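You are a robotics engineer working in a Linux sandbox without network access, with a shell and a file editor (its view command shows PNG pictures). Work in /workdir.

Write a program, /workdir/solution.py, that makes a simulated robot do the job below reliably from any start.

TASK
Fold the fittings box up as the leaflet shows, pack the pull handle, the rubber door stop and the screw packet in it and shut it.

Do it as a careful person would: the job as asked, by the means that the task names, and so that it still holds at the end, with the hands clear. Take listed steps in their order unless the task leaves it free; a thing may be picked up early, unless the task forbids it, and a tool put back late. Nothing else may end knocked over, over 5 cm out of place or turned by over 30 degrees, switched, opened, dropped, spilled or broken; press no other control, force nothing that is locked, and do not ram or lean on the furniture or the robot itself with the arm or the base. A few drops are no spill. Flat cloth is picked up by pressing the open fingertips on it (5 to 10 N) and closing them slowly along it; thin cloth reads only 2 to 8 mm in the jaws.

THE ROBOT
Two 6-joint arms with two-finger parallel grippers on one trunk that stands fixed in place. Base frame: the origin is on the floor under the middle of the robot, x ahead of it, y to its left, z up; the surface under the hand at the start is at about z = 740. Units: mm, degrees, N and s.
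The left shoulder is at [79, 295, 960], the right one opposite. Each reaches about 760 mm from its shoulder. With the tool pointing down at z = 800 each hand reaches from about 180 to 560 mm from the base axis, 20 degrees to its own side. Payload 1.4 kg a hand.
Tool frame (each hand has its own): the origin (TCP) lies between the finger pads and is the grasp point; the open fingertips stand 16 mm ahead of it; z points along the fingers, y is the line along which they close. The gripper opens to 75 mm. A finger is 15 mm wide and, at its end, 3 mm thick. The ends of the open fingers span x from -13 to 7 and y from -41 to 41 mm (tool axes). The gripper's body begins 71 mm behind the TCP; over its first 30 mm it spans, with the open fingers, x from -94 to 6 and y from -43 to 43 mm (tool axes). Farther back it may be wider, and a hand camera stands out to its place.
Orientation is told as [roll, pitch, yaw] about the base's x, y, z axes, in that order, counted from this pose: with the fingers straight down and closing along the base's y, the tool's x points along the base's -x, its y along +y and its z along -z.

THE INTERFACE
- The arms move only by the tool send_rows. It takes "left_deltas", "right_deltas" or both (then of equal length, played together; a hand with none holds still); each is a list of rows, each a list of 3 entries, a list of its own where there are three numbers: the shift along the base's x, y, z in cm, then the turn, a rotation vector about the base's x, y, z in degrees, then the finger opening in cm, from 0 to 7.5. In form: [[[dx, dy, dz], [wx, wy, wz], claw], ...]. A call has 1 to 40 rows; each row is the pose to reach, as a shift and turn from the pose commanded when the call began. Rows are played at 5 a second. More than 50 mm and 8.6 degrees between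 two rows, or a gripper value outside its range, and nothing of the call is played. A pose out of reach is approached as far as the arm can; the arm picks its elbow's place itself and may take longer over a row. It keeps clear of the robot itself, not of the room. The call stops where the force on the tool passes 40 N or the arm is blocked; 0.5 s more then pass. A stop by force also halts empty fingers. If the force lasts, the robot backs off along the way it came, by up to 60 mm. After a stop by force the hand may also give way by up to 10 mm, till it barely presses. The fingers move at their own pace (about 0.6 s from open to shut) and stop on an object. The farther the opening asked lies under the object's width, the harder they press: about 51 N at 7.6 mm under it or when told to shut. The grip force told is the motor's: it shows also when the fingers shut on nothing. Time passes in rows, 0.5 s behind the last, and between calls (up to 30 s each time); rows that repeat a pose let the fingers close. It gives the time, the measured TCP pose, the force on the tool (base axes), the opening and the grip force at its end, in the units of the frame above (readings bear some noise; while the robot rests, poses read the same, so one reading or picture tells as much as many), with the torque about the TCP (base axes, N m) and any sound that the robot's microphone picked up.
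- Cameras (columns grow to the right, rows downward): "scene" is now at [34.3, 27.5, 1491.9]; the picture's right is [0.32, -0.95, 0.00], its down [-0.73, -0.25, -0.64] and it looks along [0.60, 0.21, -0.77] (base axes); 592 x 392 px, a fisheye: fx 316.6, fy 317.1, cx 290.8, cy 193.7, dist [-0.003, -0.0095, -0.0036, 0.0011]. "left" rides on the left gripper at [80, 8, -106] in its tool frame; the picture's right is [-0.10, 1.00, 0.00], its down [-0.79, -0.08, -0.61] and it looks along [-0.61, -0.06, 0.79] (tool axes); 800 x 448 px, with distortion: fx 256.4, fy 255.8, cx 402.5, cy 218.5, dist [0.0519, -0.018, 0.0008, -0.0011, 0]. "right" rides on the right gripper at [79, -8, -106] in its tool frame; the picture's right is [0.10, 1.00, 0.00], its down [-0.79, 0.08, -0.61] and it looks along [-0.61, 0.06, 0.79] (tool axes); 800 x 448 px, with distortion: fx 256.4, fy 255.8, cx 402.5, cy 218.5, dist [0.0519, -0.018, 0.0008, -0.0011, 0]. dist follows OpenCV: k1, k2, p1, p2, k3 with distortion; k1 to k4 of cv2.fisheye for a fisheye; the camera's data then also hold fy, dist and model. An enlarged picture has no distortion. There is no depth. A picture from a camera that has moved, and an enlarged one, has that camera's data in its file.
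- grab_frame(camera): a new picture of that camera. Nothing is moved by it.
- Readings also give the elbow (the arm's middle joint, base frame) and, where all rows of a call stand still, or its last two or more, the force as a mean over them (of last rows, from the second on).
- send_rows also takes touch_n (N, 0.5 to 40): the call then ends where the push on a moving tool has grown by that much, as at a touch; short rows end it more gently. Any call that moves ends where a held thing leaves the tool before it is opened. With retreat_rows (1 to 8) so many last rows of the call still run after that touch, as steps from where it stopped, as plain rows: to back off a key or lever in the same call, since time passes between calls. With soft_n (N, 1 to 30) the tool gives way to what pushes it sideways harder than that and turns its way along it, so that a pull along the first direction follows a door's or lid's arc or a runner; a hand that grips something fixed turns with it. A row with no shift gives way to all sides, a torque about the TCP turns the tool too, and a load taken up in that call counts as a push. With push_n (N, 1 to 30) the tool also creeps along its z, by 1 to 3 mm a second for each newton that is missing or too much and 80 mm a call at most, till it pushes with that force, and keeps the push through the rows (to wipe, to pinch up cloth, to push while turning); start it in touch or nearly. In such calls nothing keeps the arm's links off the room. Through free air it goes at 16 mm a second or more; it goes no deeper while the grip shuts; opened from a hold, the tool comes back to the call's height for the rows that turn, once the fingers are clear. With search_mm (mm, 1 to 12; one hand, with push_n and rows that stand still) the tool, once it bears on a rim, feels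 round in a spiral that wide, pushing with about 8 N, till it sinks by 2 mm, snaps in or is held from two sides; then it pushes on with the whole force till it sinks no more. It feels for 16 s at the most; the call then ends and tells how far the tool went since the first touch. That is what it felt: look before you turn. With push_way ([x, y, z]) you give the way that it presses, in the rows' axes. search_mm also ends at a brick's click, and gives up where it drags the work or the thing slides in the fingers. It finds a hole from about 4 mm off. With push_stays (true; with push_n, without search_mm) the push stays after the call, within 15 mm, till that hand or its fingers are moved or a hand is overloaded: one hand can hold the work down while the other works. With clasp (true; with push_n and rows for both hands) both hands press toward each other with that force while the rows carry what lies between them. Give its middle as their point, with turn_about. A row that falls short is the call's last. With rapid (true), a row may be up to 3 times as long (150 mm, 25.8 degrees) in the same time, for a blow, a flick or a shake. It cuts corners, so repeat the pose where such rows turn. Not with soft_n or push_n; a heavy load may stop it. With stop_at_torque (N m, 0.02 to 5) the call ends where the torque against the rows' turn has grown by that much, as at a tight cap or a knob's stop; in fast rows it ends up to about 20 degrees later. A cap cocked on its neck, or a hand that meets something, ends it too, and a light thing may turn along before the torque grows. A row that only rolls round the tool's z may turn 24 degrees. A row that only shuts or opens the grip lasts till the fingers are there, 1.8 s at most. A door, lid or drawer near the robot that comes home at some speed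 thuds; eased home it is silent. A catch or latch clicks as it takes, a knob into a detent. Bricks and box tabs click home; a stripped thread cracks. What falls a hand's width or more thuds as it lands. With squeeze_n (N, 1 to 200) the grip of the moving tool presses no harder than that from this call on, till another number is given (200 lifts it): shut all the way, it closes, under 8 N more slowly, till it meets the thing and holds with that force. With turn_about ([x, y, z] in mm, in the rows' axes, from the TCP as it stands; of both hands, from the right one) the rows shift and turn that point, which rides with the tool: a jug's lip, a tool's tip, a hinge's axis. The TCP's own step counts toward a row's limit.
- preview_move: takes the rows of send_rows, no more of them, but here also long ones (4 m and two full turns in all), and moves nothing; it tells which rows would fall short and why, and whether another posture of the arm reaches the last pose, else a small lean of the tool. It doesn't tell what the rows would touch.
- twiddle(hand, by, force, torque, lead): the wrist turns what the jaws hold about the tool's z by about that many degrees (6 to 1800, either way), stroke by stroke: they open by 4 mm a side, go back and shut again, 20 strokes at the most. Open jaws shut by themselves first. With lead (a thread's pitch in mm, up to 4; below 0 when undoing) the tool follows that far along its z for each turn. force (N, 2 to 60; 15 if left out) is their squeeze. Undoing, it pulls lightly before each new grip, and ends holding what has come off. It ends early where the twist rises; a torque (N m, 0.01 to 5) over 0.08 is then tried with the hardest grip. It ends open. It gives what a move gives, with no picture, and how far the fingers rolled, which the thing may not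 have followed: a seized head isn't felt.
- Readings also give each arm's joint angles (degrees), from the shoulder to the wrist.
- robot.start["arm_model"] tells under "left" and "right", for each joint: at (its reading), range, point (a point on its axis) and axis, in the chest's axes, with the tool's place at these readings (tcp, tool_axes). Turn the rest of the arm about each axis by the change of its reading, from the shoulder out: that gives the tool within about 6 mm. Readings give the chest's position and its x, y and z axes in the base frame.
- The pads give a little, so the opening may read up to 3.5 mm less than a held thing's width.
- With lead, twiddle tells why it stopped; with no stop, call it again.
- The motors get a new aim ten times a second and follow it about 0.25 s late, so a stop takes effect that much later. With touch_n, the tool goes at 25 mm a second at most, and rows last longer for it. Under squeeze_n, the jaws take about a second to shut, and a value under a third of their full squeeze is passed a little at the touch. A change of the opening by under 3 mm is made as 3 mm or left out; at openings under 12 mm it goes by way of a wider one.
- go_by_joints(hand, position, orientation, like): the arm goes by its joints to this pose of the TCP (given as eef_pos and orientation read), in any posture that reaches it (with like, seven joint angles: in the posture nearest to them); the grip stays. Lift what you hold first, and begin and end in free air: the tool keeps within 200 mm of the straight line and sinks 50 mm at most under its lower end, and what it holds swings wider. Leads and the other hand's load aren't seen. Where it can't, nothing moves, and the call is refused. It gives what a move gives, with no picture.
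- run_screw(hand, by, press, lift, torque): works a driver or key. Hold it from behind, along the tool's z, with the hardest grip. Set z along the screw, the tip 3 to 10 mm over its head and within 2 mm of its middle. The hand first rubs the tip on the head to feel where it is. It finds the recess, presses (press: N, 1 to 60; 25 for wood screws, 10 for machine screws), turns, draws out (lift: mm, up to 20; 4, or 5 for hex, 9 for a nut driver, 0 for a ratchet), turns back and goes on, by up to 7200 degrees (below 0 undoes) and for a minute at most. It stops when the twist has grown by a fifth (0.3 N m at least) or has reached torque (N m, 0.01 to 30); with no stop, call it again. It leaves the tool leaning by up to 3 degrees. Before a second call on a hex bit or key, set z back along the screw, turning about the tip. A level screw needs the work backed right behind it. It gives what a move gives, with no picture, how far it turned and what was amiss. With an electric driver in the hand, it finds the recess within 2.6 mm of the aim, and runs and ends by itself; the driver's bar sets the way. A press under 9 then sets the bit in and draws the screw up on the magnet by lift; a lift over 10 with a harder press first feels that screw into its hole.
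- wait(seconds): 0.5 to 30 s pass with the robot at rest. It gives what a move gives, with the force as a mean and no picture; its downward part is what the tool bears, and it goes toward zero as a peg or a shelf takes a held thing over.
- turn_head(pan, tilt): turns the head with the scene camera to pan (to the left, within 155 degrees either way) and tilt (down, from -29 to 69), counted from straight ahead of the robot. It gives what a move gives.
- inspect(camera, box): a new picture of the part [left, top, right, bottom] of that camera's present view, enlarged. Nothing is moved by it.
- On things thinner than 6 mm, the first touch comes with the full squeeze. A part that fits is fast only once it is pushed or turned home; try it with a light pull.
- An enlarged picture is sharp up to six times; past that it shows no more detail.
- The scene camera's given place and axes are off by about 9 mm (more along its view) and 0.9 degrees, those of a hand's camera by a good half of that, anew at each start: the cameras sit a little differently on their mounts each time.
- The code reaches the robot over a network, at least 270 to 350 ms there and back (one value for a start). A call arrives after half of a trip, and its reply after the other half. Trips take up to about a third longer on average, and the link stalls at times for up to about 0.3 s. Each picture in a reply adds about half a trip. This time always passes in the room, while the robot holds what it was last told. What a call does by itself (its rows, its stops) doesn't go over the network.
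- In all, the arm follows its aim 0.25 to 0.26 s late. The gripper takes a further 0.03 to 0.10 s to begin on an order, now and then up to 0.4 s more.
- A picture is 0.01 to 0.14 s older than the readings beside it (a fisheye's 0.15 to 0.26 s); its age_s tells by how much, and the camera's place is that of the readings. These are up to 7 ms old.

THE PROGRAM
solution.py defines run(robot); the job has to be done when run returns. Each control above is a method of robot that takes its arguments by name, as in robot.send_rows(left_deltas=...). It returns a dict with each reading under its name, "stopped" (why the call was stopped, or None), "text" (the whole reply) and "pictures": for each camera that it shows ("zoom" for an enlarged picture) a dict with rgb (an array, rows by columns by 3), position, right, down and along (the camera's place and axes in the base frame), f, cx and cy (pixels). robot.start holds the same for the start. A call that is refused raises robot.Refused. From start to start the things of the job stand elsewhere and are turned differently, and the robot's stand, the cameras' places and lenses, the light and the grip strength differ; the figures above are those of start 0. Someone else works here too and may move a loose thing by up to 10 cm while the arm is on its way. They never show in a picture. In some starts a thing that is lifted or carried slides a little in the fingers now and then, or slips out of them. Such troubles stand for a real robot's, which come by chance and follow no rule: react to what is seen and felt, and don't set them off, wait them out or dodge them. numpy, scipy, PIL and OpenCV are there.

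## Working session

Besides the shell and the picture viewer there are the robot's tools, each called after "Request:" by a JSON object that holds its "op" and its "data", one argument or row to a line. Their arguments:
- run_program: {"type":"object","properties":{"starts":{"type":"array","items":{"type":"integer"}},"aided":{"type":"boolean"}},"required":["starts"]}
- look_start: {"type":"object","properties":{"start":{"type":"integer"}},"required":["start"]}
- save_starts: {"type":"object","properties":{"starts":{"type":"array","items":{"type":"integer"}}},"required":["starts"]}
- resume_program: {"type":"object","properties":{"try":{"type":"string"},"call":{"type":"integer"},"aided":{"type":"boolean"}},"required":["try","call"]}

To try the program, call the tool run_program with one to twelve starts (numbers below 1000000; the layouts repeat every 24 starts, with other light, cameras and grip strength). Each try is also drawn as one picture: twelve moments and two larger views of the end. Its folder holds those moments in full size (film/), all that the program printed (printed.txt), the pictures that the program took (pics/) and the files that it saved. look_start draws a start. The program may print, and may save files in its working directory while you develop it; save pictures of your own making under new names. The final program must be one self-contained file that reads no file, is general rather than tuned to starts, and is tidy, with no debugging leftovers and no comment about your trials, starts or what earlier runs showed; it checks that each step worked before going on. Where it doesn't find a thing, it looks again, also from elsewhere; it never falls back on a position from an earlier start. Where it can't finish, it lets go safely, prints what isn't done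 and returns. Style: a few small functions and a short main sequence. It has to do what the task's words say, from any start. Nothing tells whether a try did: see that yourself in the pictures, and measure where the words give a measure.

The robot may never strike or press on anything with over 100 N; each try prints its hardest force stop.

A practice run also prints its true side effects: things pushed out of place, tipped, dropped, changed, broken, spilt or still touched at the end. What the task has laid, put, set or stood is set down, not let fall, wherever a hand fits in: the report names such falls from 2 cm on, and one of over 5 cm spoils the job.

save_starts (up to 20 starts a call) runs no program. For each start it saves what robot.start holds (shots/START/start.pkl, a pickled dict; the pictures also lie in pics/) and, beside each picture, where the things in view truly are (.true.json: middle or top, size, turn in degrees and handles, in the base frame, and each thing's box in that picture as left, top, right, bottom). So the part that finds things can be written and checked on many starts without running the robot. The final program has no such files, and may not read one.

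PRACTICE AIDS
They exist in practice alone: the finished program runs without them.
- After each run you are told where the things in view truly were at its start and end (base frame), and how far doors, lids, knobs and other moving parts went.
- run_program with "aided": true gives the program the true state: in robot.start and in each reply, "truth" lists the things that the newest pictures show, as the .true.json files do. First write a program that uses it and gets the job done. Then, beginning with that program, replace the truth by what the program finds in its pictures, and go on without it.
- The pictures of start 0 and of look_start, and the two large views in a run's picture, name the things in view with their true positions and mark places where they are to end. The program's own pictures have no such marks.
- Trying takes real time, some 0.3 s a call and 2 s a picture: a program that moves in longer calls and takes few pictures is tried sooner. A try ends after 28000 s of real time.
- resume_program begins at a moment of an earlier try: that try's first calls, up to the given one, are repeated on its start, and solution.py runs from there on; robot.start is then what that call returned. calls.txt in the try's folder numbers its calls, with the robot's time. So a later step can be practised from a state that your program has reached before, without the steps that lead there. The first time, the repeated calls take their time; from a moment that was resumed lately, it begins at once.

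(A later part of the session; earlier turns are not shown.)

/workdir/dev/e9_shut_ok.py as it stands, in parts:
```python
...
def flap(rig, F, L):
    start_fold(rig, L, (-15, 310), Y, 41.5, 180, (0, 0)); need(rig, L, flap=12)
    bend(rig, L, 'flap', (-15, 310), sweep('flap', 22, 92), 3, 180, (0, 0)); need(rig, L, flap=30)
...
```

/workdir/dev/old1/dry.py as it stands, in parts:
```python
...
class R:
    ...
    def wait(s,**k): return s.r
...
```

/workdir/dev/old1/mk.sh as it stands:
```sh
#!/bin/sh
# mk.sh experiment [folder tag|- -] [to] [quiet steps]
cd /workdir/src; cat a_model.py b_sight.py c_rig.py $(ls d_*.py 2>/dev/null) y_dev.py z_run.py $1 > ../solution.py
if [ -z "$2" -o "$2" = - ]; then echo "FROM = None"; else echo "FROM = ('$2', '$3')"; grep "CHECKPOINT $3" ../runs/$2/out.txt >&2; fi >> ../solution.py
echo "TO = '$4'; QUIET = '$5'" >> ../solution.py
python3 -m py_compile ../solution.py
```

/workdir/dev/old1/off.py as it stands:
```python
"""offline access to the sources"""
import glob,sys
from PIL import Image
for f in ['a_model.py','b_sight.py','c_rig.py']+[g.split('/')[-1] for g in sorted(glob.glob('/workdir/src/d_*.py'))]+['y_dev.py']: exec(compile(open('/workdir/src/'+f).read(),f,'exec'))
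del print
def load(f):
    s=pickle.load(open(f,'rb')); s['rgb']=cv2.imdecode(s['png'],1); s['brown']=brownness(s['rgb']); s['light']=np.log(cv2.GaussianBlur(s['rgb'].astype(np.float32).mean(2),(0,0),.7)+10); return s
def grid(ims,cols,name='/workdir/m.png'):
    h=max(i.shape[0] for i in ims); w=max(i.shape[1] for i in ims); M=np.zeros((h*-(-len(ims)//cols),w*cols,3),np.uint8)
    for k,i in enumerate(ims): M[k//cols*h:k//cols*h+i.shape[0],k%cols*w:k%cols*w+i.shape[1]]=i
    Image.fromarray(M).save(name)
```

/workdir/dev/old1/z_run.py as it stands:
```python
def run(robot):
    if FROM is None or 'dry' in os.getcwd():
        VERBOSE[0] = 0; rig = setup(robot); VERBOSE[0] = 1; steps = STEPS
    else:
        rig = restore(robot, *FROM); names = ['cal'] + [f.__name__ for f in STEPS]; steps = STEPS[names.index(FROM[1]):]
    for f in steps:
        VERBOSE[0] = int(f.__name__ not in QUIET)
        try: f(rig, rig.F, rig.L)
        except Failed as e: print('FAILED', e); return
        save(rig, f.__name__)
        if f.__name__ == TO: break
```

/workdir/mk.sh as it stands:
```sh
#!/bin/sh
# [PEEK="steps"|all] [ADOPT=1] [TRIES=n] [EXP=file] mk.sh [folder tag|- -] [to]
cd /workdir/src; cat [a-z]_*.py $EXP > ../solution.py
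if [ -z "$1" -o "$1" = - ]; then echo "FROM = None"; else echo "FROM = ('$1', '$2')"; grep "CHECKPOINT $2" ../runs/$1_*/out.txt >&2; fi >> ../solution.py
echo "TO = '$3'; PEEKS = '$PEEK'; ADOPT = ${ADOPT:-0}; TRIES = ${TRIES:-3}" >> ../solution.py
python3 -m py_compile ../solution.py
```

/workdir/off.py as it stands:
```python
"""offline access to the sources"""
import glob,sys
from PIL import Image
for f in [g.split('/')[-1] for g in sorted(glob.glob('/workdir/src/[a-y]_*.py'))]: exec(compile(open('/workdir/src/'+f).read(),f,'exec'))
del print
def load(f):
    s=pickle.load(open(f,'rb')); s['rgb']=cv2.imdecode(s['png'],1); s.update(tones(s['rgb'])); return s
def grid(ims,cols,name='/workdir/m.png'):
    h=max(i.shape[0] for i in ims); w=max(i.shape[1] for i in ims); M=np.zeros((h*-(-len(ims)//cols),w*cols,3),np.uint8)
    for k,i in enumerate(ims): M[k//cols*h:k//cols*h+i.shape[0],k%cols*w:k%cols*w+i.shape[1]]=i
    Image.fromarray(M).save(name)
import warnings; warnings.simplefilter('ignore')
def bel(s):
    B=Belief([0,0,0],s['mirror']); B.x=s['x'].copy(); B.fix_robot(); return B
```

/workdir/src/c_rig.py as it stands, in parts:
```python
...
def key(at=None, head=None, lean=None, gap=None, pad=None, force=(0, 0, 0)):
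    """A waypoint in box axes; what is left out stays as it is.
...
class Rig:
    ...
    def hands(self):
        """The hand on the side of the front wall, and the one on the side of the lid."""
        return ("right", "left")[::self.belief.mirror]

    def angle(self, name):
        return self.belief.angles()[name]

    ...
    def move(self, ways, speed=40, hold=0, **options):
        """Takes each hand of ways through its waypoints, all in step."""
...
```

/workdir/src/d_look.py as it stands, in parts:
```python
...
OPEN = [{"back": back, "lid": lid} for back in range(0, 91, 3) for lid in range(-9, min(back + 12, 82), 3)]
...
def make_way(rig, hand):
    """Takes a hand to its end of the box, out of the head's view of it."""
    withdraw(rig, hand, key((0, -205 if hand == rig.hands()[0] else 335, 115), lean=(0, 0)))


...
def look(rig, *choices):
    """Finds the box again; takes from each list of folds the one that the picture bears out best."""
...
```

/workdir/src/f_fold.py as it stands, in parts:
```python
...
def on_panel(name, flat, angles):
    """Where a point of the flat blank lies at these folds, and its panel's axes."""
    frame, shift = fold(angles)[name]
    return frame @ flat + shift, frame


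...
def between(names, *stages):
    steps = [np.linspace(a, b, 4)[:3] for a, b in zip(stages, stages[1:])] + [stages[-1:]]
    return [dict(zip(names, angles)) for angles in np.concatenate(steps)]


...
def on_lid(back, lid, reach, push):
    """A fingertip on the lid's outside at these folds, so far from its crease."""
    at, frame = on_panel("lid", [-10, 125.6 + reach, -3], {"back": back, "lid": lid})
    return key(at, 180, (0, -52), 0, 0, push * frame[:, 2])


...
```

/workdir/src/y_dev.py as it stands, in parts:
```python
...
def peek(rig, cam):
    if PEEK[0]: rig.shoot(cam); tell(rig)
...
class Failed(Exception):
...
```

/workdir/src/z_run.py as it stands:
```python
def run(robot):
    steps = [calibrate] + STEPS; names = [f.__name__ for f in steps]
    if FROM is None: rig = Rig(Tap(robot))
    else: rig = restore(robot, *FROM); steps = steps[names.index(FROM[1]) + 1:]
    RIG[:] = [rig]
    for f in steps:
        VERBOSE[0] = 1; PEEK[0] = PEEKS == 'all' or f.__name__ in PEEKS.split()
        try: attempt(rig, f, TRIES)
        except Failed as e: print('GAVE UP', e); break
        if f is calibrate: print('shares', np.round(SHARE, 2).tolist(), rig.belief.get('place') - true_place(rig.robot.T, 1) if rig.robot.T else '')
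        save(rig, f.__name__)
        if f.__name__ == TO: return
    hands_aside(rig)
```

```bash
cd /workdir; cat src/f_fold.py; cat dev/e9_shut_ok.py
```

```text
# ---------------------------------------------------------------- folding

def on_panel(name, flat, angles):
    """Where a point of the flat blank lies at these folds, and its panel's axes."""
    frame, shift = fold(angles)[name]
    return frame @ flat + shift, frame


def hold(rig, hand, at, lean, press=22):
    """Pins the card to the table with shut fingers."""
    at = np.array([*at, CARD])
    rig.move({hand: [key(at + 80 * Z, 180, (0, lean), 0, 0), key(at + 10 * Z)]})
    rig.move({hand: [key(at), key(force=-press * Z)]}, 12)
    look(rig)


def outer_pad(head, way, gap):
    return np.sign(attitude(head, (0, 0))[:, 1] @ way) * gap / 2


def rolled(head, lean, way, angle):
    """The heading and lean of a hand that has turned with a panel by this angle."""
    return head_and_lean(turn(np.cross(way, Z) * angle) @ attitude(head, lean))


def start_fold(rig, hand, edge, way, depth, head, lean, roll=47):
    """Catches a flat panel's edge with one finger, pins the card behind its crease with the other and rolls it up."""
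    at, gap, press = np.array([*edge, CARD]) - (depth + 7) * way, depth + 15, -23 * Z - 4 * way
    pad = -outer_pad(head, way, gap)
    rolling = [key(at + 4 * way, *rolled(head, lean, way, angle), depth - 12 if angle > 25 else 0, pad * depth / gap,
                   press + (Z + 0.4 * way) * angle / 5) for angle in (0, 12, 24, 33, roll)]
    for tilt in (-2, -1, -3, -2, 0):
        rig.move({hand: [key(at + 70 * Z, *rolled(head, lean, way, tilt), gap, pad), key(at + 10 * Z)]})
        rig.move({hand: [key(at), key(force=press), key(gap=0, force=press)]}, 10, hold=3, squeeze_n=19)
        rig.move({hand: rolling[:3]}, 28, hold=2)
        caught = rig.gap(hand) > depth - 16
        if caught:
            rig.move({hand: rolling[3:]}, 28, hold=1)
        rig.move({hand: [key(at + 4 * way + 3 * Z), key(gap=gap, pad=pad), key(at + 45 * Z, head, lean)]})
        if caught:
            return
    raise Failed("a panel's edge could not be lifted")


def bend(rig, hand, name, edge, poses, force, head, lean, wedge=2):
    """Takes a panel's raised edge with the inside of the outer finger and carries it through these folds."""
    way, path = PANELS[name][2], []
    for share, angles in zip(np.linspace(0, 1, len(poses)), poses):
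        at, frame = on_panel(name, [*edge, 0], angles)
        tilt = -wedge * max(0, 1 - 2.5 * share)
        pose, finger = rolled(head, lean, way, tilt), turn(np.cross(way, Z) * tilt) @ Z
        at = at - 2 * frame @ way - 10 * (finger if frame[:, 2] @ finger > 0 else frame @ way)
        path.append(key([*at[:2], max(at[2], 2)], *pose, force=frame[:, 2] * force * (0.25 + 0.75 * share)))
    at = path[0][AT] + (11 + wedge / 5) * way
    rig.move({hand: [key(at + 35 * Z, path[0][HEAD], path[0][LEAN], 70, outer_pad(head, way, 70)), key(at)]})
    rig.move({hand: path}, 14, hold=1)
    rig.insist(hand, unit(path[-1][FORCE]), 2 * force)
    peek(rig, hand)
    back = [key(waypoint[AT] + 2 * Z) for waypoint in path[-2:len(path) * 2 // 5 - 1:-1]]
    rig.move({hand: back + [key(back[-1][AT] + 10 * way), key(back[-1][AT] + 10 * way + 55 * Z)]}, 14)


def sweep(name, first, last, count=10):
    return [{name: angle} for angle in np.linspace(first, last, count)]


def any_fold(name):
    return sweep(name, -60, 140, 101) if name.endswith(" ear") else sweep(name, 0, 140, 71)


def between(names, *stages):
    steps = [np.linspace(a, b, 4)[:3] for a, b in zip(stages, stages[1:])] + [stages[-1:]]
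    return [dict(zip(names, angles)) for angles in np.concatenate(steps)]


def fold_panel(rig, hand, name, edge, head, lean, peak, force, least):
    """Folds a flat panel so far over that it stays at the least angle or more when it has sprung back."""
    _, crease, way, _ = PANELS[name]
    for _ in range(3):
        if rig.angle(name) >= least:
            return
        if rig.angle(name) < 16:
            start_fold(rig, hand, edge, way, np.subtract(edge, crease) @ way[:2], head, lean)
        bend(rig, hand, name, edge, sweep(name, max(22, rig.angle(name) - 20), peak), force, head, lean)
        make_way(rig, hand)
        look(rig, any_fold(name))
    if rig.angle(name) < least:
        raise Failed(f"the {name} does not stay up")


def fold_sides(rig):
    front, back = rig.hands()
    hold(rig, back, (-15, 55), -38)
    for name, u, lean in (("far side", 150.5, 20), ("near side", -150.5, 5)):
        fold_panel(rig, front, name, (u, -50), 270, (0, lean), peak=148, force=7, least=68)


def swing_ear(rig, hand, name, lever):
    """Swings a standing ear in with the outer finger, tip first and rising, so that it does not dig in."""
    parent, crease, way, _ = PANELS[name]
    (u, v), path = np.sign(crease), []
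    for angle in np.linspace(min(rig.angle(name) - 28, -38), 112, 8):
        at, frame = on_panel(name, np.array([u * (112 + max(0, angle) / 25), crease[1], -5]) + lever * way,
                             {parent: 74 if angle > 0 else 90, name: angle})
        path.append(key(at, 180 - 90 * v, (np.interp(angle, (-40, 0), (0, 14)) * frame[0, 2], -36 * v), force=0.7 * frame[:, 2]))
    at, head = path[0][AT], path[0][HEAD]
    rig.move({hand: [key(at + 75 * Z, head, path[0][LEAN], 72, outer_pad(head, u * X, 72)), key(at)]})
    rig.move({hand: path}, 16, hold=1)
    peek(rig, hand)
    rig.move({hand: [key(path[4][AT]), key(path[3][AT] + 12 * way + 10 * Z), key(path[3][AT] + 12 * way + 65 * Z)]}, 25)


def pinch_ear(rig, hand, name, width):
    """Straddles a side wall, which doubles its ear back, and squeezes the two together."""
    u, v = np.sign(PANELS[name][1])
    away, over = np.array([u * 110, v * 128, 24]), np.array([u * 99, v * 52, 24])
    rig.move({hand: [key(away + 55 * Z, 180 - 90 * v, (0, -25 * v), 60, 0), key(away)]})
    rig.move({hand: [key(over)]}, 16)
    rig.move({hand: [key(over - u * (width / 2 - 4) * X, gap=width)]}, hold=3, squeeze_n=200)
    peek(rig, hand)
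    rig.move({hand: [key(over, gap=50), key(over + 28 * v * Y), key(over + 28 * v * Y + 55 * Z)]}, 25)


def fold_ears(rig, hand, end, width, least):
    for name in (f"near {end} ear", f"far {end} ear"):
        look(rig, any_fold(name))
        for lever, share in ((43, 1), (37, 0.8), (46, 0.6)):
            if rig.angle(name) >= least:
                break
            if rig.angle(name) < 55:
                swing_ear(rig, hand, name, lever)
            pinch_ear(rig, hand, name, width * share)
            make_way(rig, hand)
            rig.belief.set_folds({name: 90})
            look(rig, any_fold(PANELS[name][0]), any_fold(name))
        if rig.angle(name) < least:
            raise Failed(f"the {name} does not stay in")


def fold_back_ears(rig):
    front, back = rig.hands()
    hold(rig, front, (-15, -28), 30, 14)
    fold_ears(rig, back, "back", width=12, least=85)


def fold_front_ears(rig):
    """These ears are left to spring out a little, so that they lie against the front wall when it comes up."""
    front, back = rig.hands()
    hold(rig, back, (-15, 55), -38, 14)
    fold_ears(rig, front, "front", width=31, least=64)


FRONT = ("front", "top", "inner")
LOCKED = {"front": 90, "top": 80, "inner": 100, "near side": 90, "far side": 90, "near front ear": 90, "far front ear": 90}
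UNLOCKED = [dict(zip(FRONT, (wall, 0.7 * curl, 0.3 * curl))) for wall in range(0, 80, 4) for curl in range(0, 140, 10)]


def along_top(wall, top, depth=58, gap=None):
    """Fingers that reach so far down over the inner wall and the wall's top, at these folds."""
    at, _ = on_panel("top", [-18, depth - 181, CARD / 2], {"front": wall, "top": top})
    return key(at, 180, (0, 90 - wall - top), gap, 0)


def crease_top(rig, hand):
    """Takes the inner wall and the narrow wall top together and bends them over, so that they will clear the ears."""
    wall, top = rig.angle("front"), rig.angle("top") + rig.angle("inner")
    rig.move({hand: [along_top(wall, top, -25, 44)]})
    rig.move({hand: [along_top(wall, top)]}, 20)
    rig.move({hand: [key(gap=0)]}, hold=6, squeeze_n=20)
    peek(rig, hand)
    rig.move({hand: [along_top(*folds) for folds in np.linspace((wall, top), (42, 96), 5)]}, 30, hold=1)
    peek(rig, hand)
    rig.move({hand: [along_top(47, 48)]}, 30)
    rig.move({hand: [key(gap=36), along_top(47, 48, -20)]}, 25)


def on_inner(*stages):
    """The inner finger on the inner wall, through stages of three folds and a push along v and z."""
    return [key(on_panel("inner", [-10, -166, 0], stage)[0], 180, (0, 0), 66, 33, (0, stage["v"], stage["z"]))
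            for stage in between(FRONT + ("v", "z"), *stages)]


def roll_over(rig, hand):
    """Presses the inner wall down over the ears; easing off in between lets them slide back to the front wall."""
    wall, *curl = (rig.angle(name) for name in FRONT)
    level, eased, down = (68, 82, 50, -2, -8), (84, 58, 29, 0.5, -2.5), (84, 80, 58, -2, -9)
    path = on_inner((wall - 15, *curl, 0, 0), (min(76, 150 - sum(curl)), *curl, 1, -1), level)
    rig.move({hand: [key(path[0][AT] + 40 * Z, 180, (0, 0), 66, 33), path[0]]})
    rig.move({hand: path}, 14)
    peek(rig, hand)
    for _ in range(4):
        rig.move({hand: on_inner(level, eased)}, 8, hold=2)
        peek(rig, hand)
        rig.move({hand: on_inner(eased, down)}, 14)
        peek(rig, hand)
        if rig.where(hand)[2] < 38:
            rig.move({hand: on_inner(down, (88, 84, 74, -5, -4))}, 14)
            peek(rig, hand)
            return True
    return False


def lock_tabs(rig, hand):
    """Squeezes the inner wall against the front wall and rolls the fingers so that it slides down, till it clicks."""
    rig.move({hand: [key(gap=0, pad=18, force=(0, -4, -2))]}, 8, hold=2, squeeze_n=200)
    peek(rig, hand)
    for squeeze, roll in ((24, 14), (30, 18), (36, 22), (30, 22)):
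        rig.move({hand: [key((-10, -73, 17), lean=(0, 0), gap=0, pad=0)]}, 12, hold=3, squeeze_n=200)
        heard = rig.reply["text"]
        peek(rig, hand)
        if not 5 < rig.gap(hand) < 14:
            break
        rig.move({hand: [key(lean=(0, -roll), force=(0, -8, -8))]}, 12, hold=3, squeeze_n=squeeze)
        heard += rig.reply["text"]
        peek(rig, hand)
        if "click" in heard:
            break
    rig.move({hand: [key(), key(gap=36), key(lean=(0, 0))]}, 12)


def fold_front(rig):
    front, back = rig.hands()
    hold(rig, back, (-20, 55), -42)
    if rig.angle("front") < 25:
        start_fold(rig, front, (-25, -178), -Y, 50, 180, (0, 0), 38)
        poses = between(FRONT, (0, 5, 5), (45, 10, 15), (84, 14, 18))
        bend(rig, front, "inner", (-20, -178), poses, 1.5, 180, (0, 0), 35)
        make_way(rig, front)
        look(rig, UNLOCKED)
    if rig.angle("front") < 25:
        raise Failed("the front wall does not stay up")
    if sum(rig.angle(name) for name in FRONT) < 78:
        crease_top(rig, front)
        make_way(rig, front)
        look(rig, UNLOCKED)
    if roll_over(rig, front):
        lock_tabs(rig, front)
    make_way(rig, front)
    look(rig, [LOCKED] + [{**{name: rig.angle(name) for name in LOCKED}, **folds} for folds in UNLOCKED])
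    if rig.angle("front") < 90:
        raise Failed("the front wall's tabs are not in their slots")


def fold_wings(rig):
    front, back = rig.hands()
    hold(rig, front, (-15, 136), 25)
    for name, u in (("far wing", 138), ("near wing", -138)):
        fold_panel(rig, back, name, (u, 228), 90, (0, -20), peak=162, force=7, least=86)


def fold_flap(rig):
    """The flap is only half folded: its spring against the front wall is what keeps the lid shut."""
    front, back = rig.hands()
    hold(rig, front, (-15, -12), 32)
    fold_panel(rig, back, "flap", (-15, 310), 180, (0, 0), peak=92, force=3, least=44)


def lift_lid(rig, hand):
    """Takes the standing flap and draws the lid and the back wall up by it, so that a finger fits under them."""
    flap = rig.angle("flap")
    path = [key(on_panel("flap", [-30, 292, 1.5], {"back": a, "lid": -max(0, a - 40) / 2, "flap": flap})[0],
                *rolled(180, (10, 0), Y, min(a, 20 + a / 2) + flap - 90)) for a in np.linspace(lid_slope(rig), 64, 9)]
    rig.move({hand: [key(path[0][AT] + 50 * turn(flap * X) @ Y, path[0][HEAD], path[0][LEAN], 40, 0), path[0]]})
    rig.move({hand: [key(gap=0)]}, hold=7, squeeze_n=20)
    rig.move({hand: path}, 30, hold=1)
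    peek(rig, hand)
    rig.move({hand: path[:2:-1]}, 30)
    rig.move({hand: [key(gap=40)]}, hold=1)
    rig.move({hand: [key(path[3][AT] + (0, 5, 40)), key(path[3][AT] + (0, 90, 30))]})


def lid_slope(rig):
    _, v, z = on_panel("lid", [0, 268.5, 0], rig.belief.angles())[0]
    return np.degrees(np.arctan2(z, v - 76.5))


def on_lid(back, lid, reach, push):
    """A fingertip on the lid's outside at these folds, so far from its crease."""
    at, frame = on_panel("lid", [-10, 125.6 + reach, -3], {"back": back, "lid": lid})
    return key(at, 180, (0, -52), 0, 0, push * frame[:, 2])


def raise_back(rig):
    """Reaches under the lid and pushes on it near its crease, which brings the back wall up."""
    front, back = rig.hands()
    hold(rig, front, (-15, 20), 42)
    if lid_slope(rig) < 10:
        lift_lid(rig, back)
        look(rig, OPEN)
    if lid_slope(rig) < 10:
        raise Failed("the lid does not stay off the table")
    rig.move({back: [key((-10, 345, 110), 180, (0, -30), 0, 0), key((-10, 310, 16), lean=(0, -52))]})
    rig.move({back: [key((-10, 238, 14)), key((-10, 212, 62)), on_lid(42, 14, 100, 0), on_lid(52, 22, 90, 0),
                     on_lid(55, 22, 35, 0)]}, 22)
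    peek(rig, back)
    rig.move({back: [on_lid(70, 20, 30, 2), on_lid(92, 20, 30, 3)]}, 18, hold=1)
    peek(rig, back)
    rig.move({back: [key((-10, 120, 60)), key((-10, 200, 40)), key((-10, 320, 40))]}, 25)
    make_way(rig, back)
    look(rig, OPEN)
    if lid_slope(rig) < 28:
        raise Failed("the back wall does not stay up")


def sides(rig, F, L):
    hold(rig, L, (-15, 55), -38)
    for n, s, lean in (('far side', 1, (0, 20)), ('near side', -1, (0, 5))):
        start_fold(rig, F, (s * 150.5, -50), s * X, 49, 270, lean); need(rig, F, **{short(n): 12})
        bend(rig, F, n, (s * 150.5, -50), sweep(n, 22, 148), 7, 270, lean); need(rig, F, **{short(n): 60})
def ears(rig, F, L):
    for n in ('near', 'far'):
        fold_ear(rig, F, n + ' front ear', 110, 12); need(rig, F, **{n[0] + 'fe': 50})
    withdraw(rig, F, key((0, -120, 110), 180, (0, 30)))
    withdraw(rig, L, key((0, 140, 110), 180, (0, -20)))
    hold(rig, F, (-15, -10), 28, 12)
    for n in ('near', 'far'):
        fold_ear(rig, L, n + ' back ear', 238, -20); need(rig, L, **{n[0] + 'be': 50})
    withdraw(rig, L, key((0, 140, 110), 180, (0, -20)))
    withdraw(rig, F, key((0, -180, 110), 180, (0, 0))); truth(rig, 'scene', adopt=True)
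def front(rig, F, L):
    hold(rig, L, (-25, 48), -30)
    start_fold(rig, F, (-25, -178), -Y, 50, 180, (0, 0), 38); need(rig, F)
    bend(rig, F, 'inner', (-20, -178), between(FRONT, (0, 5, 5), (45, 12, 20), (85, 25, 28), (90, 62, 62)), 2, 180, (0, 0), 35); need(rig, F, front=30)
def over(rig, F, L):
    roll_over(rig, F); truth(rig, F, 'scene', adopt=True)
def wings(rig, F, L):
    withdraw(rig, L, key((0, 260, 110), 120, (0, -20)))
    hold(rig, F, (-15, 136), 25)
    for n, s in (('far wing', 1), ('near wing', -1)):
        start_fold(rig, L, (s * 138, 228), s * X, 41, 90, (0, -20)); need(rig, L, **{short(n): 12})
        bend(rig, L, n, (s * 138, 228), sweep(n, 22, 162), 7, 90, (0, -20)); need(rig, L, **{short(n): 60})
def pinch(rig, F, L):
    withdraw(rig, F); hold(rig, F, (-15, -12), 32)
    for n in ('near', 'far'):
        pinch_ear(rig, L, n + ' back ear', 12); need(rig, L)
def flap(rig, F, L):
    start_fold(rig, L, (-15, 310), Y, 41.5, 180, (0, 0)); need(rig, L, flap=12)
    bend(rig, L, 'flap', (-15, 310), sweep('flap', 22, 92), 3, 180, (0, 0)); need(rig, L, flap=30)
def lift(rig, F, L):
    withdraw(rig, F); hold(rig, F, (-15, 20), 42)
    lift_lid(rig, L); need(rig, L + ' scene')
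def back(rig, F, L):
    raise_back(rig, L)
    rig.move({L: [key((-10, 120, 60)), key((-10, 200, 50))]}, 18); need(rig, L + ' scene', back=25)
def cupped(back, lid, down=0, ahead=0):
    at, frame = on_panel("lid", [-10, 186, -2], {"back": back, "lid": lid})
    lean = np.degrees(np.arccos(np.clip((79 - at[1]) / 72, 0.6, 1)))
    return key(at, 180, (0, -lean), 72, outer_pad(180, -Y, 72), down * frame[:, 2] - ahead * Y)
def on_flap(lid, flap, push):
    at, frame = on_panel('flap', [-10, 298, -3], dict(back=90, lid=lid, flap=flap))
    return key(at, 180, (0, 45), 0, 0, push * frame[:, 2])
def shut(rig, F, L):
    withdraw(rig, F, key((0, -75, 95), 92, (0, 48), 60, 0), key((0, -75, 63)))
    rig.move({F: [key((0, -75, 53)), key(force=-14 * Z)]}, 12)
    path = [cupped(*a) for a in ((25, 20, 0), (40, 25, 0.5), (55, 28, 1), (70, 32, 1), (85, 38, 1), (90, 48, 1), (90, 57, 0.5, 1))]
    rig.move({L: path}, 18); truth(rig, L, F)
def tuck(rig, F, L):
    rig.move({F: [key((0, -78, 57)), key((0, -125, 65)), key((-10, -125, 135), 180, (0, 45), 0), on_flap(48, 55, 0)]}, 25); truth(rig, L, F)
    for lid, flap, push in ((60, 55, 0), (63, 70, 1), (66, 85, 2), (68, 102, 3), (74, 102, 3), (77, 100, 3)):
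        rig.move({F: [on_flap(lid, flap, push)], L: [cupped(90, lid, 0, 1 + push)]}, 12); truth(rig, L, F)
    rig.move({L: [cupped(90, 82, 3, 3)]}, 12, hold=1); truth(rig, L, F)
    rig.move({F: [key((-10, -90, 64))], L: [cupped(90, 84, 4, 1)]}, 12); truth(rig, L, F)
def home(rig, F, L):
    rig.move({L: [cupped(90, 91, 9, 1)]}, 12, hold=2); truth(rig, L, F)
    rig.move({L: [key((-10, 28, 62)), key((-10, 130, 110))]}, 18); truth(rig, L, F)
    withdraw(rig, F, key((0, -160, 110), 180, (0, 20))); truth(rig, F, 'scene')
    rig.robot.wait(seconds=30); truth(rig, F, 'scene')
STEPS = [sides, ears, front, over, wings, pinch, flap, lift, back, shut, tuck, home]
```

```bash
cd /workdir; cat v.py; cat last.sh seg.sh; cat ed.py; cat runs/066_start2/out.txt; ls runs/066_start2/shots; ls runs | tail -5
```

```text
"""v.py cols scale run:shot[:o] ... ; o = overlay rim"""
from off import *
def show(spec, scale):
    r,n,*o=spec.split(':'); s=load(f'runs/{r}/shots/{int(n):03d}.pkl'); im=s['rgb'].copy()
    if o and 'o' in o[0]:
        B=bel(s)
        if 't' in o[0]: B.set_folds(true_angles(s['T'],B.mirror))
        for p in B.pixels(s,B.rim(RIM_POINT)): cv2.circle(im,tuple(np.int32(p*16)),14,(0,255,0),-1,cv2.LINE_AA,4)
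    if len(o)>1:
        l,t,rr,b=map(int,o[1].split(',')); im=im[t:b,l:rr]
    k=scale/im.shape[1]
    return cv2.resize(im,None,fx=k,fy=k,interpolation=cv2.INTER_AREA if k<1 else cv2.INTER_CUBIC)
if __name__=='__main__': grid([show(a,int(sys.argv[2])) for a in sys.argv[3:]],int(sys.argv[1]))
#!/bin/sh
# [MAX=chars] [FROM=step] last.sh [regex] [width] [run]
cd /workdir; date +%T; n=${3:-$(ls runs | tail -1 | cut -c1-3)}; for d in runs/${n}*; do echo "== $d"; (grep -hE "^(NOTE|FAILED|CLOSE)" $d/out.txt | sed -n "0,/xxxx/p" >/dev/null; sed -n "/${FROM:-.}/,\$p" $d/out.txt; tail -2 $d/printed.txt) | grep -v -e nanvar -e RuntimeWarn | cut -c1-${2:-200} | grep -E "${1:-^[^0-9]}" | sed -E 's/ err \[.*//; s/ fit (0\.[789].|1.00)//; s/CHECKPOINT/@/; s/=//g; s/^ *T [0-9]+ +\| saw *$//; s/^ *T //' | grep . | tr -s ' ' | tr '\n' ';' | head -c ${MAX:-2600}; echo; done
#!/bin/sh
# seg.sh run from to
awk -v a=$2 -v b=$3 '{n=($1=="T"||$1=="NOTE"||$1=="CLIP"||$1=="CLOSE")?$2:$1} n+0>=a&&n+0<=b' /workdir/runs/$1/out.txt | sed -E 's/ err \[.*//; s/ f=0 0 0//' | cut -c1-130; echo
def sub(f,*pairs):
    f=f if '/' in f or f.endswith('.py') else __import__('glob').glob(f'/workdir/src/{f}_*.py')[0]
    s=open(f).read()
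    for a,b in zip(pairs[::2],pairs[1::2]):
        assert a in s,(f,a); s=s.replace(a,b)
    open(f,'w').write(s)
def put(f,text):
    """replace (or append) top-level defs / methods by name"""
    import re,glob
    f=glob.glob(f'/workdir/src/{f}_*.py')[0]; s=open(f).read(); text=text.strip('\n')
    ind=re.match(' *',text)[0]; name=re.match(r' *((def|class) \w+)',text)[1]
    m=re.search(rf'^{ind}{name}\b.*?(?=\n+ {{0,{len(ind)}}}\S|\n*\Z)',s,re.S|re.M); assert m,name
    open(f,'w').write(s[:m.start()]+text+s[m.end():])
293 l at=0 -60 63 o=92 0 48 d=-1 1 1 f=0 0 0 F=0 1 -3 g=60
294 l at=0 -60 52 o=92 0 48 d=-1 0 3 f=0 0 -12 F=0 0 -17 g=60
   T 295 front=90 top=84 inner=95 back=35 fs=89 ffe=90 fbe=91 fw=94 ns=89 nbe=88 x=394 y=108 yaw=-2 | saw  fit 0.93 err [ 6.5 -2.5  0. ]
296 r at=-10 300 65 o=180 0 -52 d=1 1 1 f=0 0 0 F=-1 0 -2 g=0
297 r at=-10 -18 110 o=180 0 -52 d=-1 0 -7 f=0 0 -2 F=4 -4 -2 g=0
   T 298 back=90 lid=60 flap=57 nw=90 
299 l at=-10 -77 142 o=180 0 55 d=-1 1 0 f=0 0 0 F=-5 3 1 g=45
   T 300 nbe=90 
301 l at=-10 -77 102 o=180 0 55 d=0 1 -5 f=0 0 -2 F=0 0 -3 g=45
   T 302 lid=63 flap=65 
303 r at=-10 72 50 o=180 0 -52 d=-2 1 -2 f=0 0 0 F=0 0 -2 g=72
304 r at=-10 37 78 o=180 0 -54 d=-3 -1 0 f=0 0 0 F=3 -2 -2 g=72
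   T 305  
306 l at=-10 -52 80 o=180 0 55 d=-2 2 -3 f=0 6 -2 F=1 5 -2 g=45
306 r at=-10 37 78 o=180 0 -54 d=-2 -2 3 f=0 -5 0 F=4 -5 -2 g=72
   T 307 lid=52 flap=58 
308 l at=-10 -52 66 o=180 0 55 d=-2 1 -13 f=0 6 -4 F=4 1 -2 g=45
308 r at=-10 34 77 o=180 0 -51 d=1 -4 4 f=0 -5 0 F=1 -4 3 g=72
   T 309 lid=55 y=110 
310 l at=-10 -58 58 o=180 0 55 d=-3 -1 -14 f=0 7 -4 F=3 2 -2 g=34
310 r at=-10 20 71 o=180 0 -35 d=-1 -5 6 f=0 -7 -2 F=5 -9 -4 g=72
   T 311 lid=64 y=112 
312 l at=-10 -63 53 o=180 0 55 d=-3 -2 -12 f=0 7 -4 F=3 3 -2 g=31
312 r at=-10 16 63 o=180 0 -28 d=-1 -4 12 f=0 -7 -5 F=3 -13 -8 g=71
   T 313 flap=56 y=115 
NOTE 314 ['stopped in row 6 (left hand): the held thing left the tool; the commanded pose is now the measured one']
316 l at=-10 -95 80 o=180 0 55 d=0 -6 -14 f=0 0 0 F=-1 2 2 g=25
316 r at=-10 15 58 o=180 0 -27 d=1 -11 8 f=0 -2 -6 F=3 -2 -8 g=72
   T 317 back=88 lid=74 flap=26 y=127 
318 l at=-10 -52 95 o=180 0 35 d=6 -24 -10 f=0 0 0 F=1 6 3 g=0
319 l at=-10 -52 48 o=180 0 35 d=-1 -15 4 f=0 0 -6 F=2 8 -16 g=0
   T 320 lid=96 flap=-70 x=392 y=103 
321 r at=-10 14 53 o=180 0 -26 d=-3 1 -7 f=0 -7 -6 F=5 -7 -8 g=72
   T 322  
324 r at=0 335 115 o=180 0 0 d=-2 3 -2 f=0 0 0 F=-2 1 1 g=72
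   T 325 back=51 lid=56 fbe=88 nbe=88 y=99 
326 l at=0 -205 115 o=180 0 0 d=-2 0 2 f=0 0 0 F=0 -1 3 g=0
   T 327 flap=-21 
   T 329  | saw back=51 lid=57 flap=58(-21) fit 0.83 err [ 7.1 -2.   0.1]
FAILED 329 the lid is not shut 
GAVE UP the lid is not shut
330 l at=-161 -368 250 o=178 0 0 d=-1 -4 2 f=0 0 0 F=3 -2 2 g=0
330 r at=-129 572 250 o=178 0 0 d=1 -1 -1 f=0 0 0 F=3 2 4 g=72
295.pkl
298.pkl
300.pkl
302.pkl
305.pkl
307.pkl
309.pkl
311.pkl
313.pkl
317.pkl
320.pkl
322.pkl
325.pkl
327.pkl
329.pkl
062_start2
063_start2
064_start2
065_start2
066_start2
```

```bash
cd /workdir; python3 v.py 2 700 066_start2:300 066_start2:302 066_start2:305 066_start2:307; ls runs/066_start2 runs/066_start2/film
```

```text
runs/066_start2:
calls.txt
film
film.png
looks.pkl
moves.pkl
out.txt
pics
printed.txt
shots
solution.py

runs/066_start2/film:
00_591s.png
01_628s.png
02_662s.png
03_662s.png
04_698s.png
05_735s.png
06_774s.png
07_815s.png
08_846s.png
09_846s.png
10_850s.png
11_878s.png
```

View /workdir/m.png

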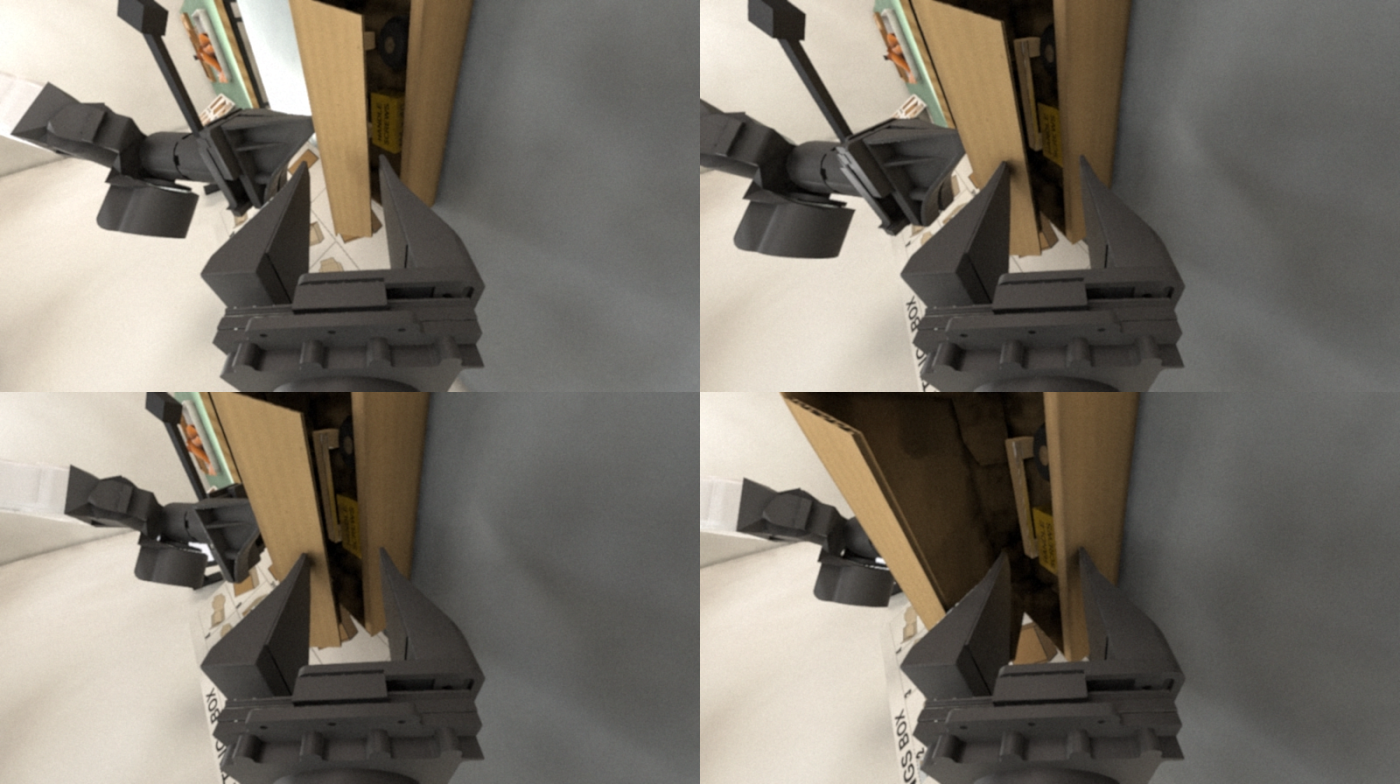

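```bash
cd /workdir; ls runs | grep -E '^05[01]'; for d in runs/051*; do echo $d; tail -45 $d/out.txt | cut -c1-170; done; ./seg.sh 065_start2 292 330
```

```text
050_start18
051_start18
runs/051_start18
209 l at=0 -75 63 o=92 0 48 d=-1 1 -1 f=0 0 0 F=0 0 -2 g=60
210 l at=0 -75 53 o=92 0 48 d=-2 -1 -2 f=0 0 -14 F=2 -1 -14 g=60
211 r at=-10 28 86 o=180 0 -45 d=-1 0 3 f=0 -1 0 F=4 -4 -2 g=72
   T 213  front=90 top=82 inner=98 back=90 lid=49 flap=55 fs=90 fbe=92 fw=93 ns=90 nbe=90 nw=91 x=387 y=107
CHECKPOINT shut 213
214 l at=-10 -59 144 o=180 0 45 d=-3 0 1 f=0 0 0 F=-5 2 0 g=0
   T 216  nfe=90 y=110
217 l at=-10 -76 114 o=180 0 45 d=-3 1 2 f=0 0 0 F=0 -2 -3 g=0
217 r at=-10 26 84 o=180 0 -43 d=1 -2 3 f=0 -1 0 F=4 -3 -1 g=72
   T 219  lid=58 flap=58
220 l at=-10 -75 99 o=180 0 45 d=-3 0 -1 f=0 1 -1 F=-1 2 -2 g=0
220 r at=-10 24 81 o=180 0 -41 d=0 -4 3 f=0 -2 0 F=3 -4 -1 g=72
   T 222  lid=64 flap=64 y=106
223 l at=-10 -72 85 o=180 0 45 d=-3 -2 -2 f=0 2 -1 F=1 4 -3 g=0
223 r at=-10 23 78 o=180 0 -39 d=0 -3 4 f=0 -3 0 F=5 -5 -2 g=72
   T 225  back=87 lid=73 flap=71
226 l at=-10 -66 76 o=180 0 45 d=-2 -3 0 f=0 3 -1 F=1 6 -4 g=0
226 r at=-10 22 76 o=180 0 -37 d=1 -2 4 f=0 -4 0 F=4 -6 -2 g=73
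   T 228  back=86 lid=76 flap=90
229 l at=-10 -67 61 o=180 0 45 d=-3 -1 0 f=0 3 0 F=0 2 -3 g=0
229 r at=-10 19 71 o=180 0 -34 d=1 -3 7 f=0 -4 0 F=4 -8 -2 g=73
   T 231  lid=81 flap=94
232 l at=-10 -69 54 o=180 0 45 d=-3 -1 0 f=0 3 0 F=0 3 -3 g=0
232 r at=-10 18 68 o=180 0 -33 d=1 -3 7 f=0 -4 0 F=3 -6 -3 g=72
   T 234  lid=83 flap=93
235 r at=-10 17 62 o=180 0 -31 d=0 -2 1 f=0 -3 -3 F=4 -6 -4 g=72
   T 237  y=104
238 l at=-10 -90 64 o=180 0 45 d=1 0 1 f=0 0 0 F=1 -1 3 g=0
238 r at=-10 17 60 o=180 0 -30 d=0 -2 0 f=0 -1 -4 F=3 -3 -4 g=72
   T 240  back=87 lid=86 flap=91
CHECKPOINT tuck 240
241 r at=-10 16 53 o=180 0 -29 d=-2 1 -6 f=0 -1 -9 F=4 -4 -9 g=73
   T 243  lid=95 flap=85 fw=92 y=102
244 r at=-10 130 110 o=180 0 -29 d=-3 -1 0 f=0 0 0 F=-4 3 1 g=72
   T 246  x=384 y=99
247 l at=0 -160 110 o=180 0 20 d=0 0 2 f=0 0 0 F=0 1 2 g=0
   T 249  
   T 252  
CHECKPOINT home 252
293 l at=0 -75 63 o=92 0 48 d=0 1 -1 F=0 1 -2 g=60
293 r at=-10 300 70 o=180 0 -53 d=-2 0 -1 F=1 0 -2 g=72
294 l at=0 -75 53 o=92 0 48 d=-8 -15 -34 f=0 0 -14 F=0 0 -1 g=60
295 r at=-10 28 86 o=180 0 -45 d=-2 3 -2 f=0 -1 0 F=3 -5 -2 g=72
   T 296 back=91 lid=44 nbe=90 y=119 
297 l at=-10 -59 144 o=180 0 45 d=-1 -7 -2 F=-4 5 1 g=0
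298 l at=-10 -76 114 o=180 0 45 d=0 0 -3 F=0 0 -3 g=1
298 r at=-10 26 84 o=180 0 -43 d=0 -4 5 f=0 -1 0 F=3 -3 -2 g=72
   T 299 lid=35 x=395 y=135 
300 l at=-10 -75 99 o=180 0 45 d=-1 0 -3 f=0 1 -1 F=1 0 -1 g=1
300 r at=-10 24 81 o=180 0 -41 d=0 -7 8 f=0 -2 0 F=3 -4 -1 g=72
   T 301 y=140 
302 l at=-10 -72 85 o=180 0 45 d=-2 4 -3 f=0 2 -1 F=0 1 -1 g=1
302 r at=-10 23 78 o=180 0 -39 d=1 -9 11 f=0 -3 0 F=4 -4 -3 g=72
   T 303 y=143 
304 l at=-10 -66 76 o=180 0 45 d=-3 7 -1 f=0 3 -1 F=0 2 -2 g=1
304 r at=-10 22 76 o=180 0 -37 d=1 -11 13 f=0 -4 0 F=4 -3 -1 g=72
   T 305 x=397 y=145 yaw=-1 
306 l at=-10 -67 61 o=180 0 45 d=-3 7 -1 f=0 3 0 F=1 -1 -1 g=1
306 r at=-10 19 71 o=180 0 -34 d=3 -16 18 f=0 -4 0 F=4 -4 -2 g=72
   T 307 y=154 
308 l at=-10 -69 54 o=180 0 45 d=-4 8 0 f=0 3 0 F=-1 -1 -2 g=1
308 r at=-10 18 68 o=180 0 -33 d=3 -16 20 f=0 -4 0 F=5 -4 -3 g=72
   T 309  
310 r at=-10 17 62 o=180 0 -31 d=5 -13 19 f=0 -3 -3 F=4 -5 -6 g=72
   T 311 lid=40 flap=54 
312 l at=-10 -90 64 o=180 0 45 d=1 -1 0 F=0 -2 2 g=1
312 r at=-10 17 60 o=180 0 -30 d=6 -8 8 f=0 -1 -4 F=3 -4 -6 g=72
313 r at=-10 300 70 o=180 0 -53 d=0 0 -1 F=3 3 -1 g=72
314 l at=0 -205 115 o=180 0 0 d=0 0 1 F=0 0 3 g=1
315 r at=0 335 115 o=180 0 0 d=0 -2 0 F=3 -1 0 g=72
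317 l at=-163 -359 250 o=178 0 0 d=0 -2 0 F=2 -4 3 g=1
317 r at=-131 580 250 o=178 0 0 d=-2 3 1 F=3 3 3 g=72
   T 319  | saw back=54 lid=12 flap=58 fit 0.94
```

```bash
cd /workdir; cp src/g_shut.py dev/g_shut_066.py; cat > src/g_shut.py <<'EOF'


# ---------------------------------------------------------------- shutting

TUCKED = [{"back": back, "lid": slope - back, "flap": 268 - slope} for back in (75, 80, 85, 90) for slope in range(168, 185, 2)]


def astride(lid, reach, tilt=18, along=0, down=0):
    """One finger on the lid, so far from its crease, and the other beyond the lid's end, where it meets the flap."""
    at, frame = on_panel("lid", [-10, 125.6 + reach, -1], {"back": 90, "lid": lid})
    return key(at, 180, (0, lid + tilt - 90), 74, 37, frame @ (0, -along, down))


def prop(push):
    """The back of the shut fingers against the back wall's upper edge."""
    return key((-10, 83, 30), 180, (0, -12), 0, 0, -push * Y)


def bring_lid_over(rig):
    """Swings the lid over the box while the other hand bears on the front wall."""
    front, back = rig.hands()
    rig.move({front: [key((0, -60, 115), 92, (0, 48), 60, 0), key((0, -60, 63))]})
    rig.move({front: [key((0, -60, 52)), key(force=-12 * Z)]}, 12)
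    look(rig)
    wall, lid = rig.angle("back"), rig.angle("lid")
    stages = between(("back", "lid", "reach", "push"), (wall - 15, lid, 112, 0), (88, max(lid, 8), 112, 1),
                     (90, max(lid, 44), 112, 1.5), (90, 58, 100, 1.5), (90, 53, 45, 2))
    rig.move({back: [key((-10, 345, 150), 180, (0, -30), 0, 0), key((-10, 300, 65), lean=(0, -52))]})
    rig.move({back: [on_lid(**stage) for stage in stages] + [key(force=-2 * Z)]}, 18)
    peek(rig, front)


def tuck_flap(rig):
    """Takes the lid over, bends the flap in against the other hand and lowers it behind the front wall."""
    front, back = rig.hands()
    rig.move({front: [key((0, -60, 60)), key((0, -125, 68)), key((-10, -135, 165), 180, (0, 0), 74), astride(30, 100, 40)]}, 25)
    peek(rig, front)
    rig.move({front: [astride(48, 92, 22), astride(61, 92, down=1)]}, 12)
    peek(rig, front)
    rig.move({back: [key((-10, 60, 95)), key((-10, 108, 70), lean=(0, -30)), key((-10, 104, 30), lean=(0, -12))]}, 25)
    peek(rig, front)
    for lid, reach, along, down in ((61, 92, 0, 1), (62, 78, 3, 1.5), (63, 66, 7, 1.5), (72, 66, 7, 2), (80, 66, 7, 2)):
        rig.move({front: [astride(lid, reach, 18, along, down)], back: [prop(along + 0.5)]}, 10, hold=1)
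        peek(rig, front)
    rig.move({front: [astride(80, 70, 14, 0, 3), astride(82, 72, -5, 0, 4)], back: [prop(1)]}, 12)
    peek(rig, front)


def press_lid(rig, push):
    front, back = rig.hands()
    rig.move({front: [astride(86, 100, -15, -1, 4), astride(91, 115, -15, 0, push)]}, 12, hold=2)
    peek(rig, front)
    rig.move({back: [prop(4)]}, 12, hold=2)
    peek(rig, front)
    rig.move({back: [key((-10, 100, 32))]}, 12)


def shut(rig):
    front, back = rig.hands()
    ajar = [{**folds, "flap": rig.angle("flap")} for folds in OPEN]
    bring_lid_over(rig)
    tuck_flap(rig)
    press_lid(rig, 7)
    for hand in (back, front):
        make_way(rig, hand)
        peek(rig, "scene")
    rig.robot.wait(seconds=20)
    look(rig, TUCKED + ajar)
    if rig.angle("back") + rig.angle("lid") < 177:
        raise Failed("the lid is not shut")
EOF
ADOPT=1 PEEK=all TRIES=1 ./mk.sh 065 pack
```

```text
CHECKPOINT pack 292 t=774
```

Request:
{"op": "resume_program", "data": {
  "try": "065_start2",
  "call": 292,
  "aided": true
}}

```text
start 2: the program ran to its end; ended at 882 s after 46 calls; force stops 0; side effects: none; picture: runs/067_start2/film.png
truly, at the start (base frame, mm): fittings box middle [345.0, 123.0, 741.0], turned 153.0 degrees; pull handle middle [246.0, 372.0, 750.0], turned 102.0 degrees; fittings box inside top [344.0, 121.0, 743.0], turned 153.0 degrees; rubber door stop middle [517.0, 322.0, 750.0], turned 25.0 degrees; screw packet middle [452.0, -214.0, 750.0], turned -142.0 degrees; fittings box right front ear middle [279.0, 272.0, 741.0], turned to -0.0 degrees (shut 90.0, open 0.0); fittings box lid middle [254.0, -52.0, 741.0], turned to 0.0 degrees (shut 90.0, open 0.0); fittings box inner wall middle [416.0, 262.0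, 741.0], turned to -0.0 degrees (shut 90.0, open 0.0); fittings box wall top middle [404.0, 238.0, 741.0], turned to -0.0 degrees (shut 90.0, open 0.0); fittings box back wall middle [298.0, 33.0, 741.0], turned to -0.0 degrees (shut 90.0, open 0.0); fittings box front wall middle [391.0, 213.0, 741.0], turned to -0.0 degrees (shut 90.0, open 0.0); fittings box right side middle [232.0, 181.0, 741.0], turned to 0.0 degrees (shut 90.0, open 0.0); electric cross screwdriver middle [434.0, 570.0, 899.0], turned -90.0 degrees; fittings box right lid wing middle [150.0, -2.0, 741.0], turned to 0.0 degrees (shut 90.0, open 0.0); fittings box left lid wing middle [356.0, -108.0, 741.0], turned to 0.0 degrees (shut 90.0, open 0.0); fittings box lid flap middle [212.0, -134.0, 741.0], turned to 0.0 degrees (shut 90.0, open 0.0)
truly, at the end (base frame, mm): fittings box middle [397.0, 91.0, 741.0], turned 178.0 degrees; pull handle middle [385.0, 60.0, 753.0], turned -2.0 degrees; fittings box inside top [397.0, 90.0, 743.0], turned 178.0 degrees; rubber door stop middle [339.0, 116.0, 753.0], turned 22.0 degrees; screw packet middle [412.0, 103.0, 753.0], turned 178.0 degrees; electric cross screwdriver middle [434.0, 570.0, 899.0], turned -90.0 degrees; way bar (green end pushed in: it drives in; red: o middle [429.0, 570.0, 848.0], slid to 5.0 (shut -5.0, open 5.0); hanger screw middle [320.0, 553.0, 762.0], turned 0.0 degrees; screw block middle [320.0, 590.0, 750.0], turned -90.0 degrees; electric cross screwdriver shaft middle [435.0, 570.0, 795.0], turned to -0.0 degrees (shut 0.0, open 360.0); tool block middle [435.0, 570.0, 775.0], turned -90.0 degrees; fittings box right front ear middle [327.0, 167.0, 766.0], turned to 89.6 degrees (shut 90.0, open 0.0); fittings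 box wall top middle [399.0, 165.0, 791.0], turned to 84.1 degrees (shut 90.0, open 0.0); fittings box front wall middle [400.0, 168.0, 766.0], turned to 89.4 degrees (shut 90.0, open 0.0); fittings box inner wall middle [399.0, 161.0, 767.0], turned to 95.1 degrees (shut 90.0, open 0.0); fittings box right side middle [295.0, 95.0, 766.0], turned to 89.1 degrees (shut 90.0, open 0.0)
truly, parts that move: fittings box right front ear turns from 90 (shut) to 0 (open) degrees: -0 at the start, -0 to 89.6 on the way, 89.6 at the end; fittings box lid turns from 90 (shut) to 0 (open) degrees: 0 at the start, -0.6 to 83.6 on the way, 46.7 at the end; fittings box inner wall turns from 90 (shut) to 0 (open) degrees: -0 at the start, -0 to 95.1 on the way, 95.1 at the end; fittings box wall top turns from 90 (shut) to 0 (open) degrees: -0 at the start, -0 to 84.1 on the way, 84.1 at the end; fittings box back wall turns from 90 (shut) to 0 (open) degrees: -0 at the start, -0 to 90.6 on the way, 50.2 at the end; fittings box front wall turns from 90 (shut) to 0 (open) degrees: -0 at the start, -0 to 90.1 on the way, 89.4 at the end; fittings box right side turns from 90 (shut) to 0 (open) degrees: 0 at the start, 0 to 89.1 on the way, 89.1 at the end; fittings box right lid wing turns from 90 (shut) to 0 (open) degrees: 0 at the start, 0 to 90.5 on the way, 89.3 at the end
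```

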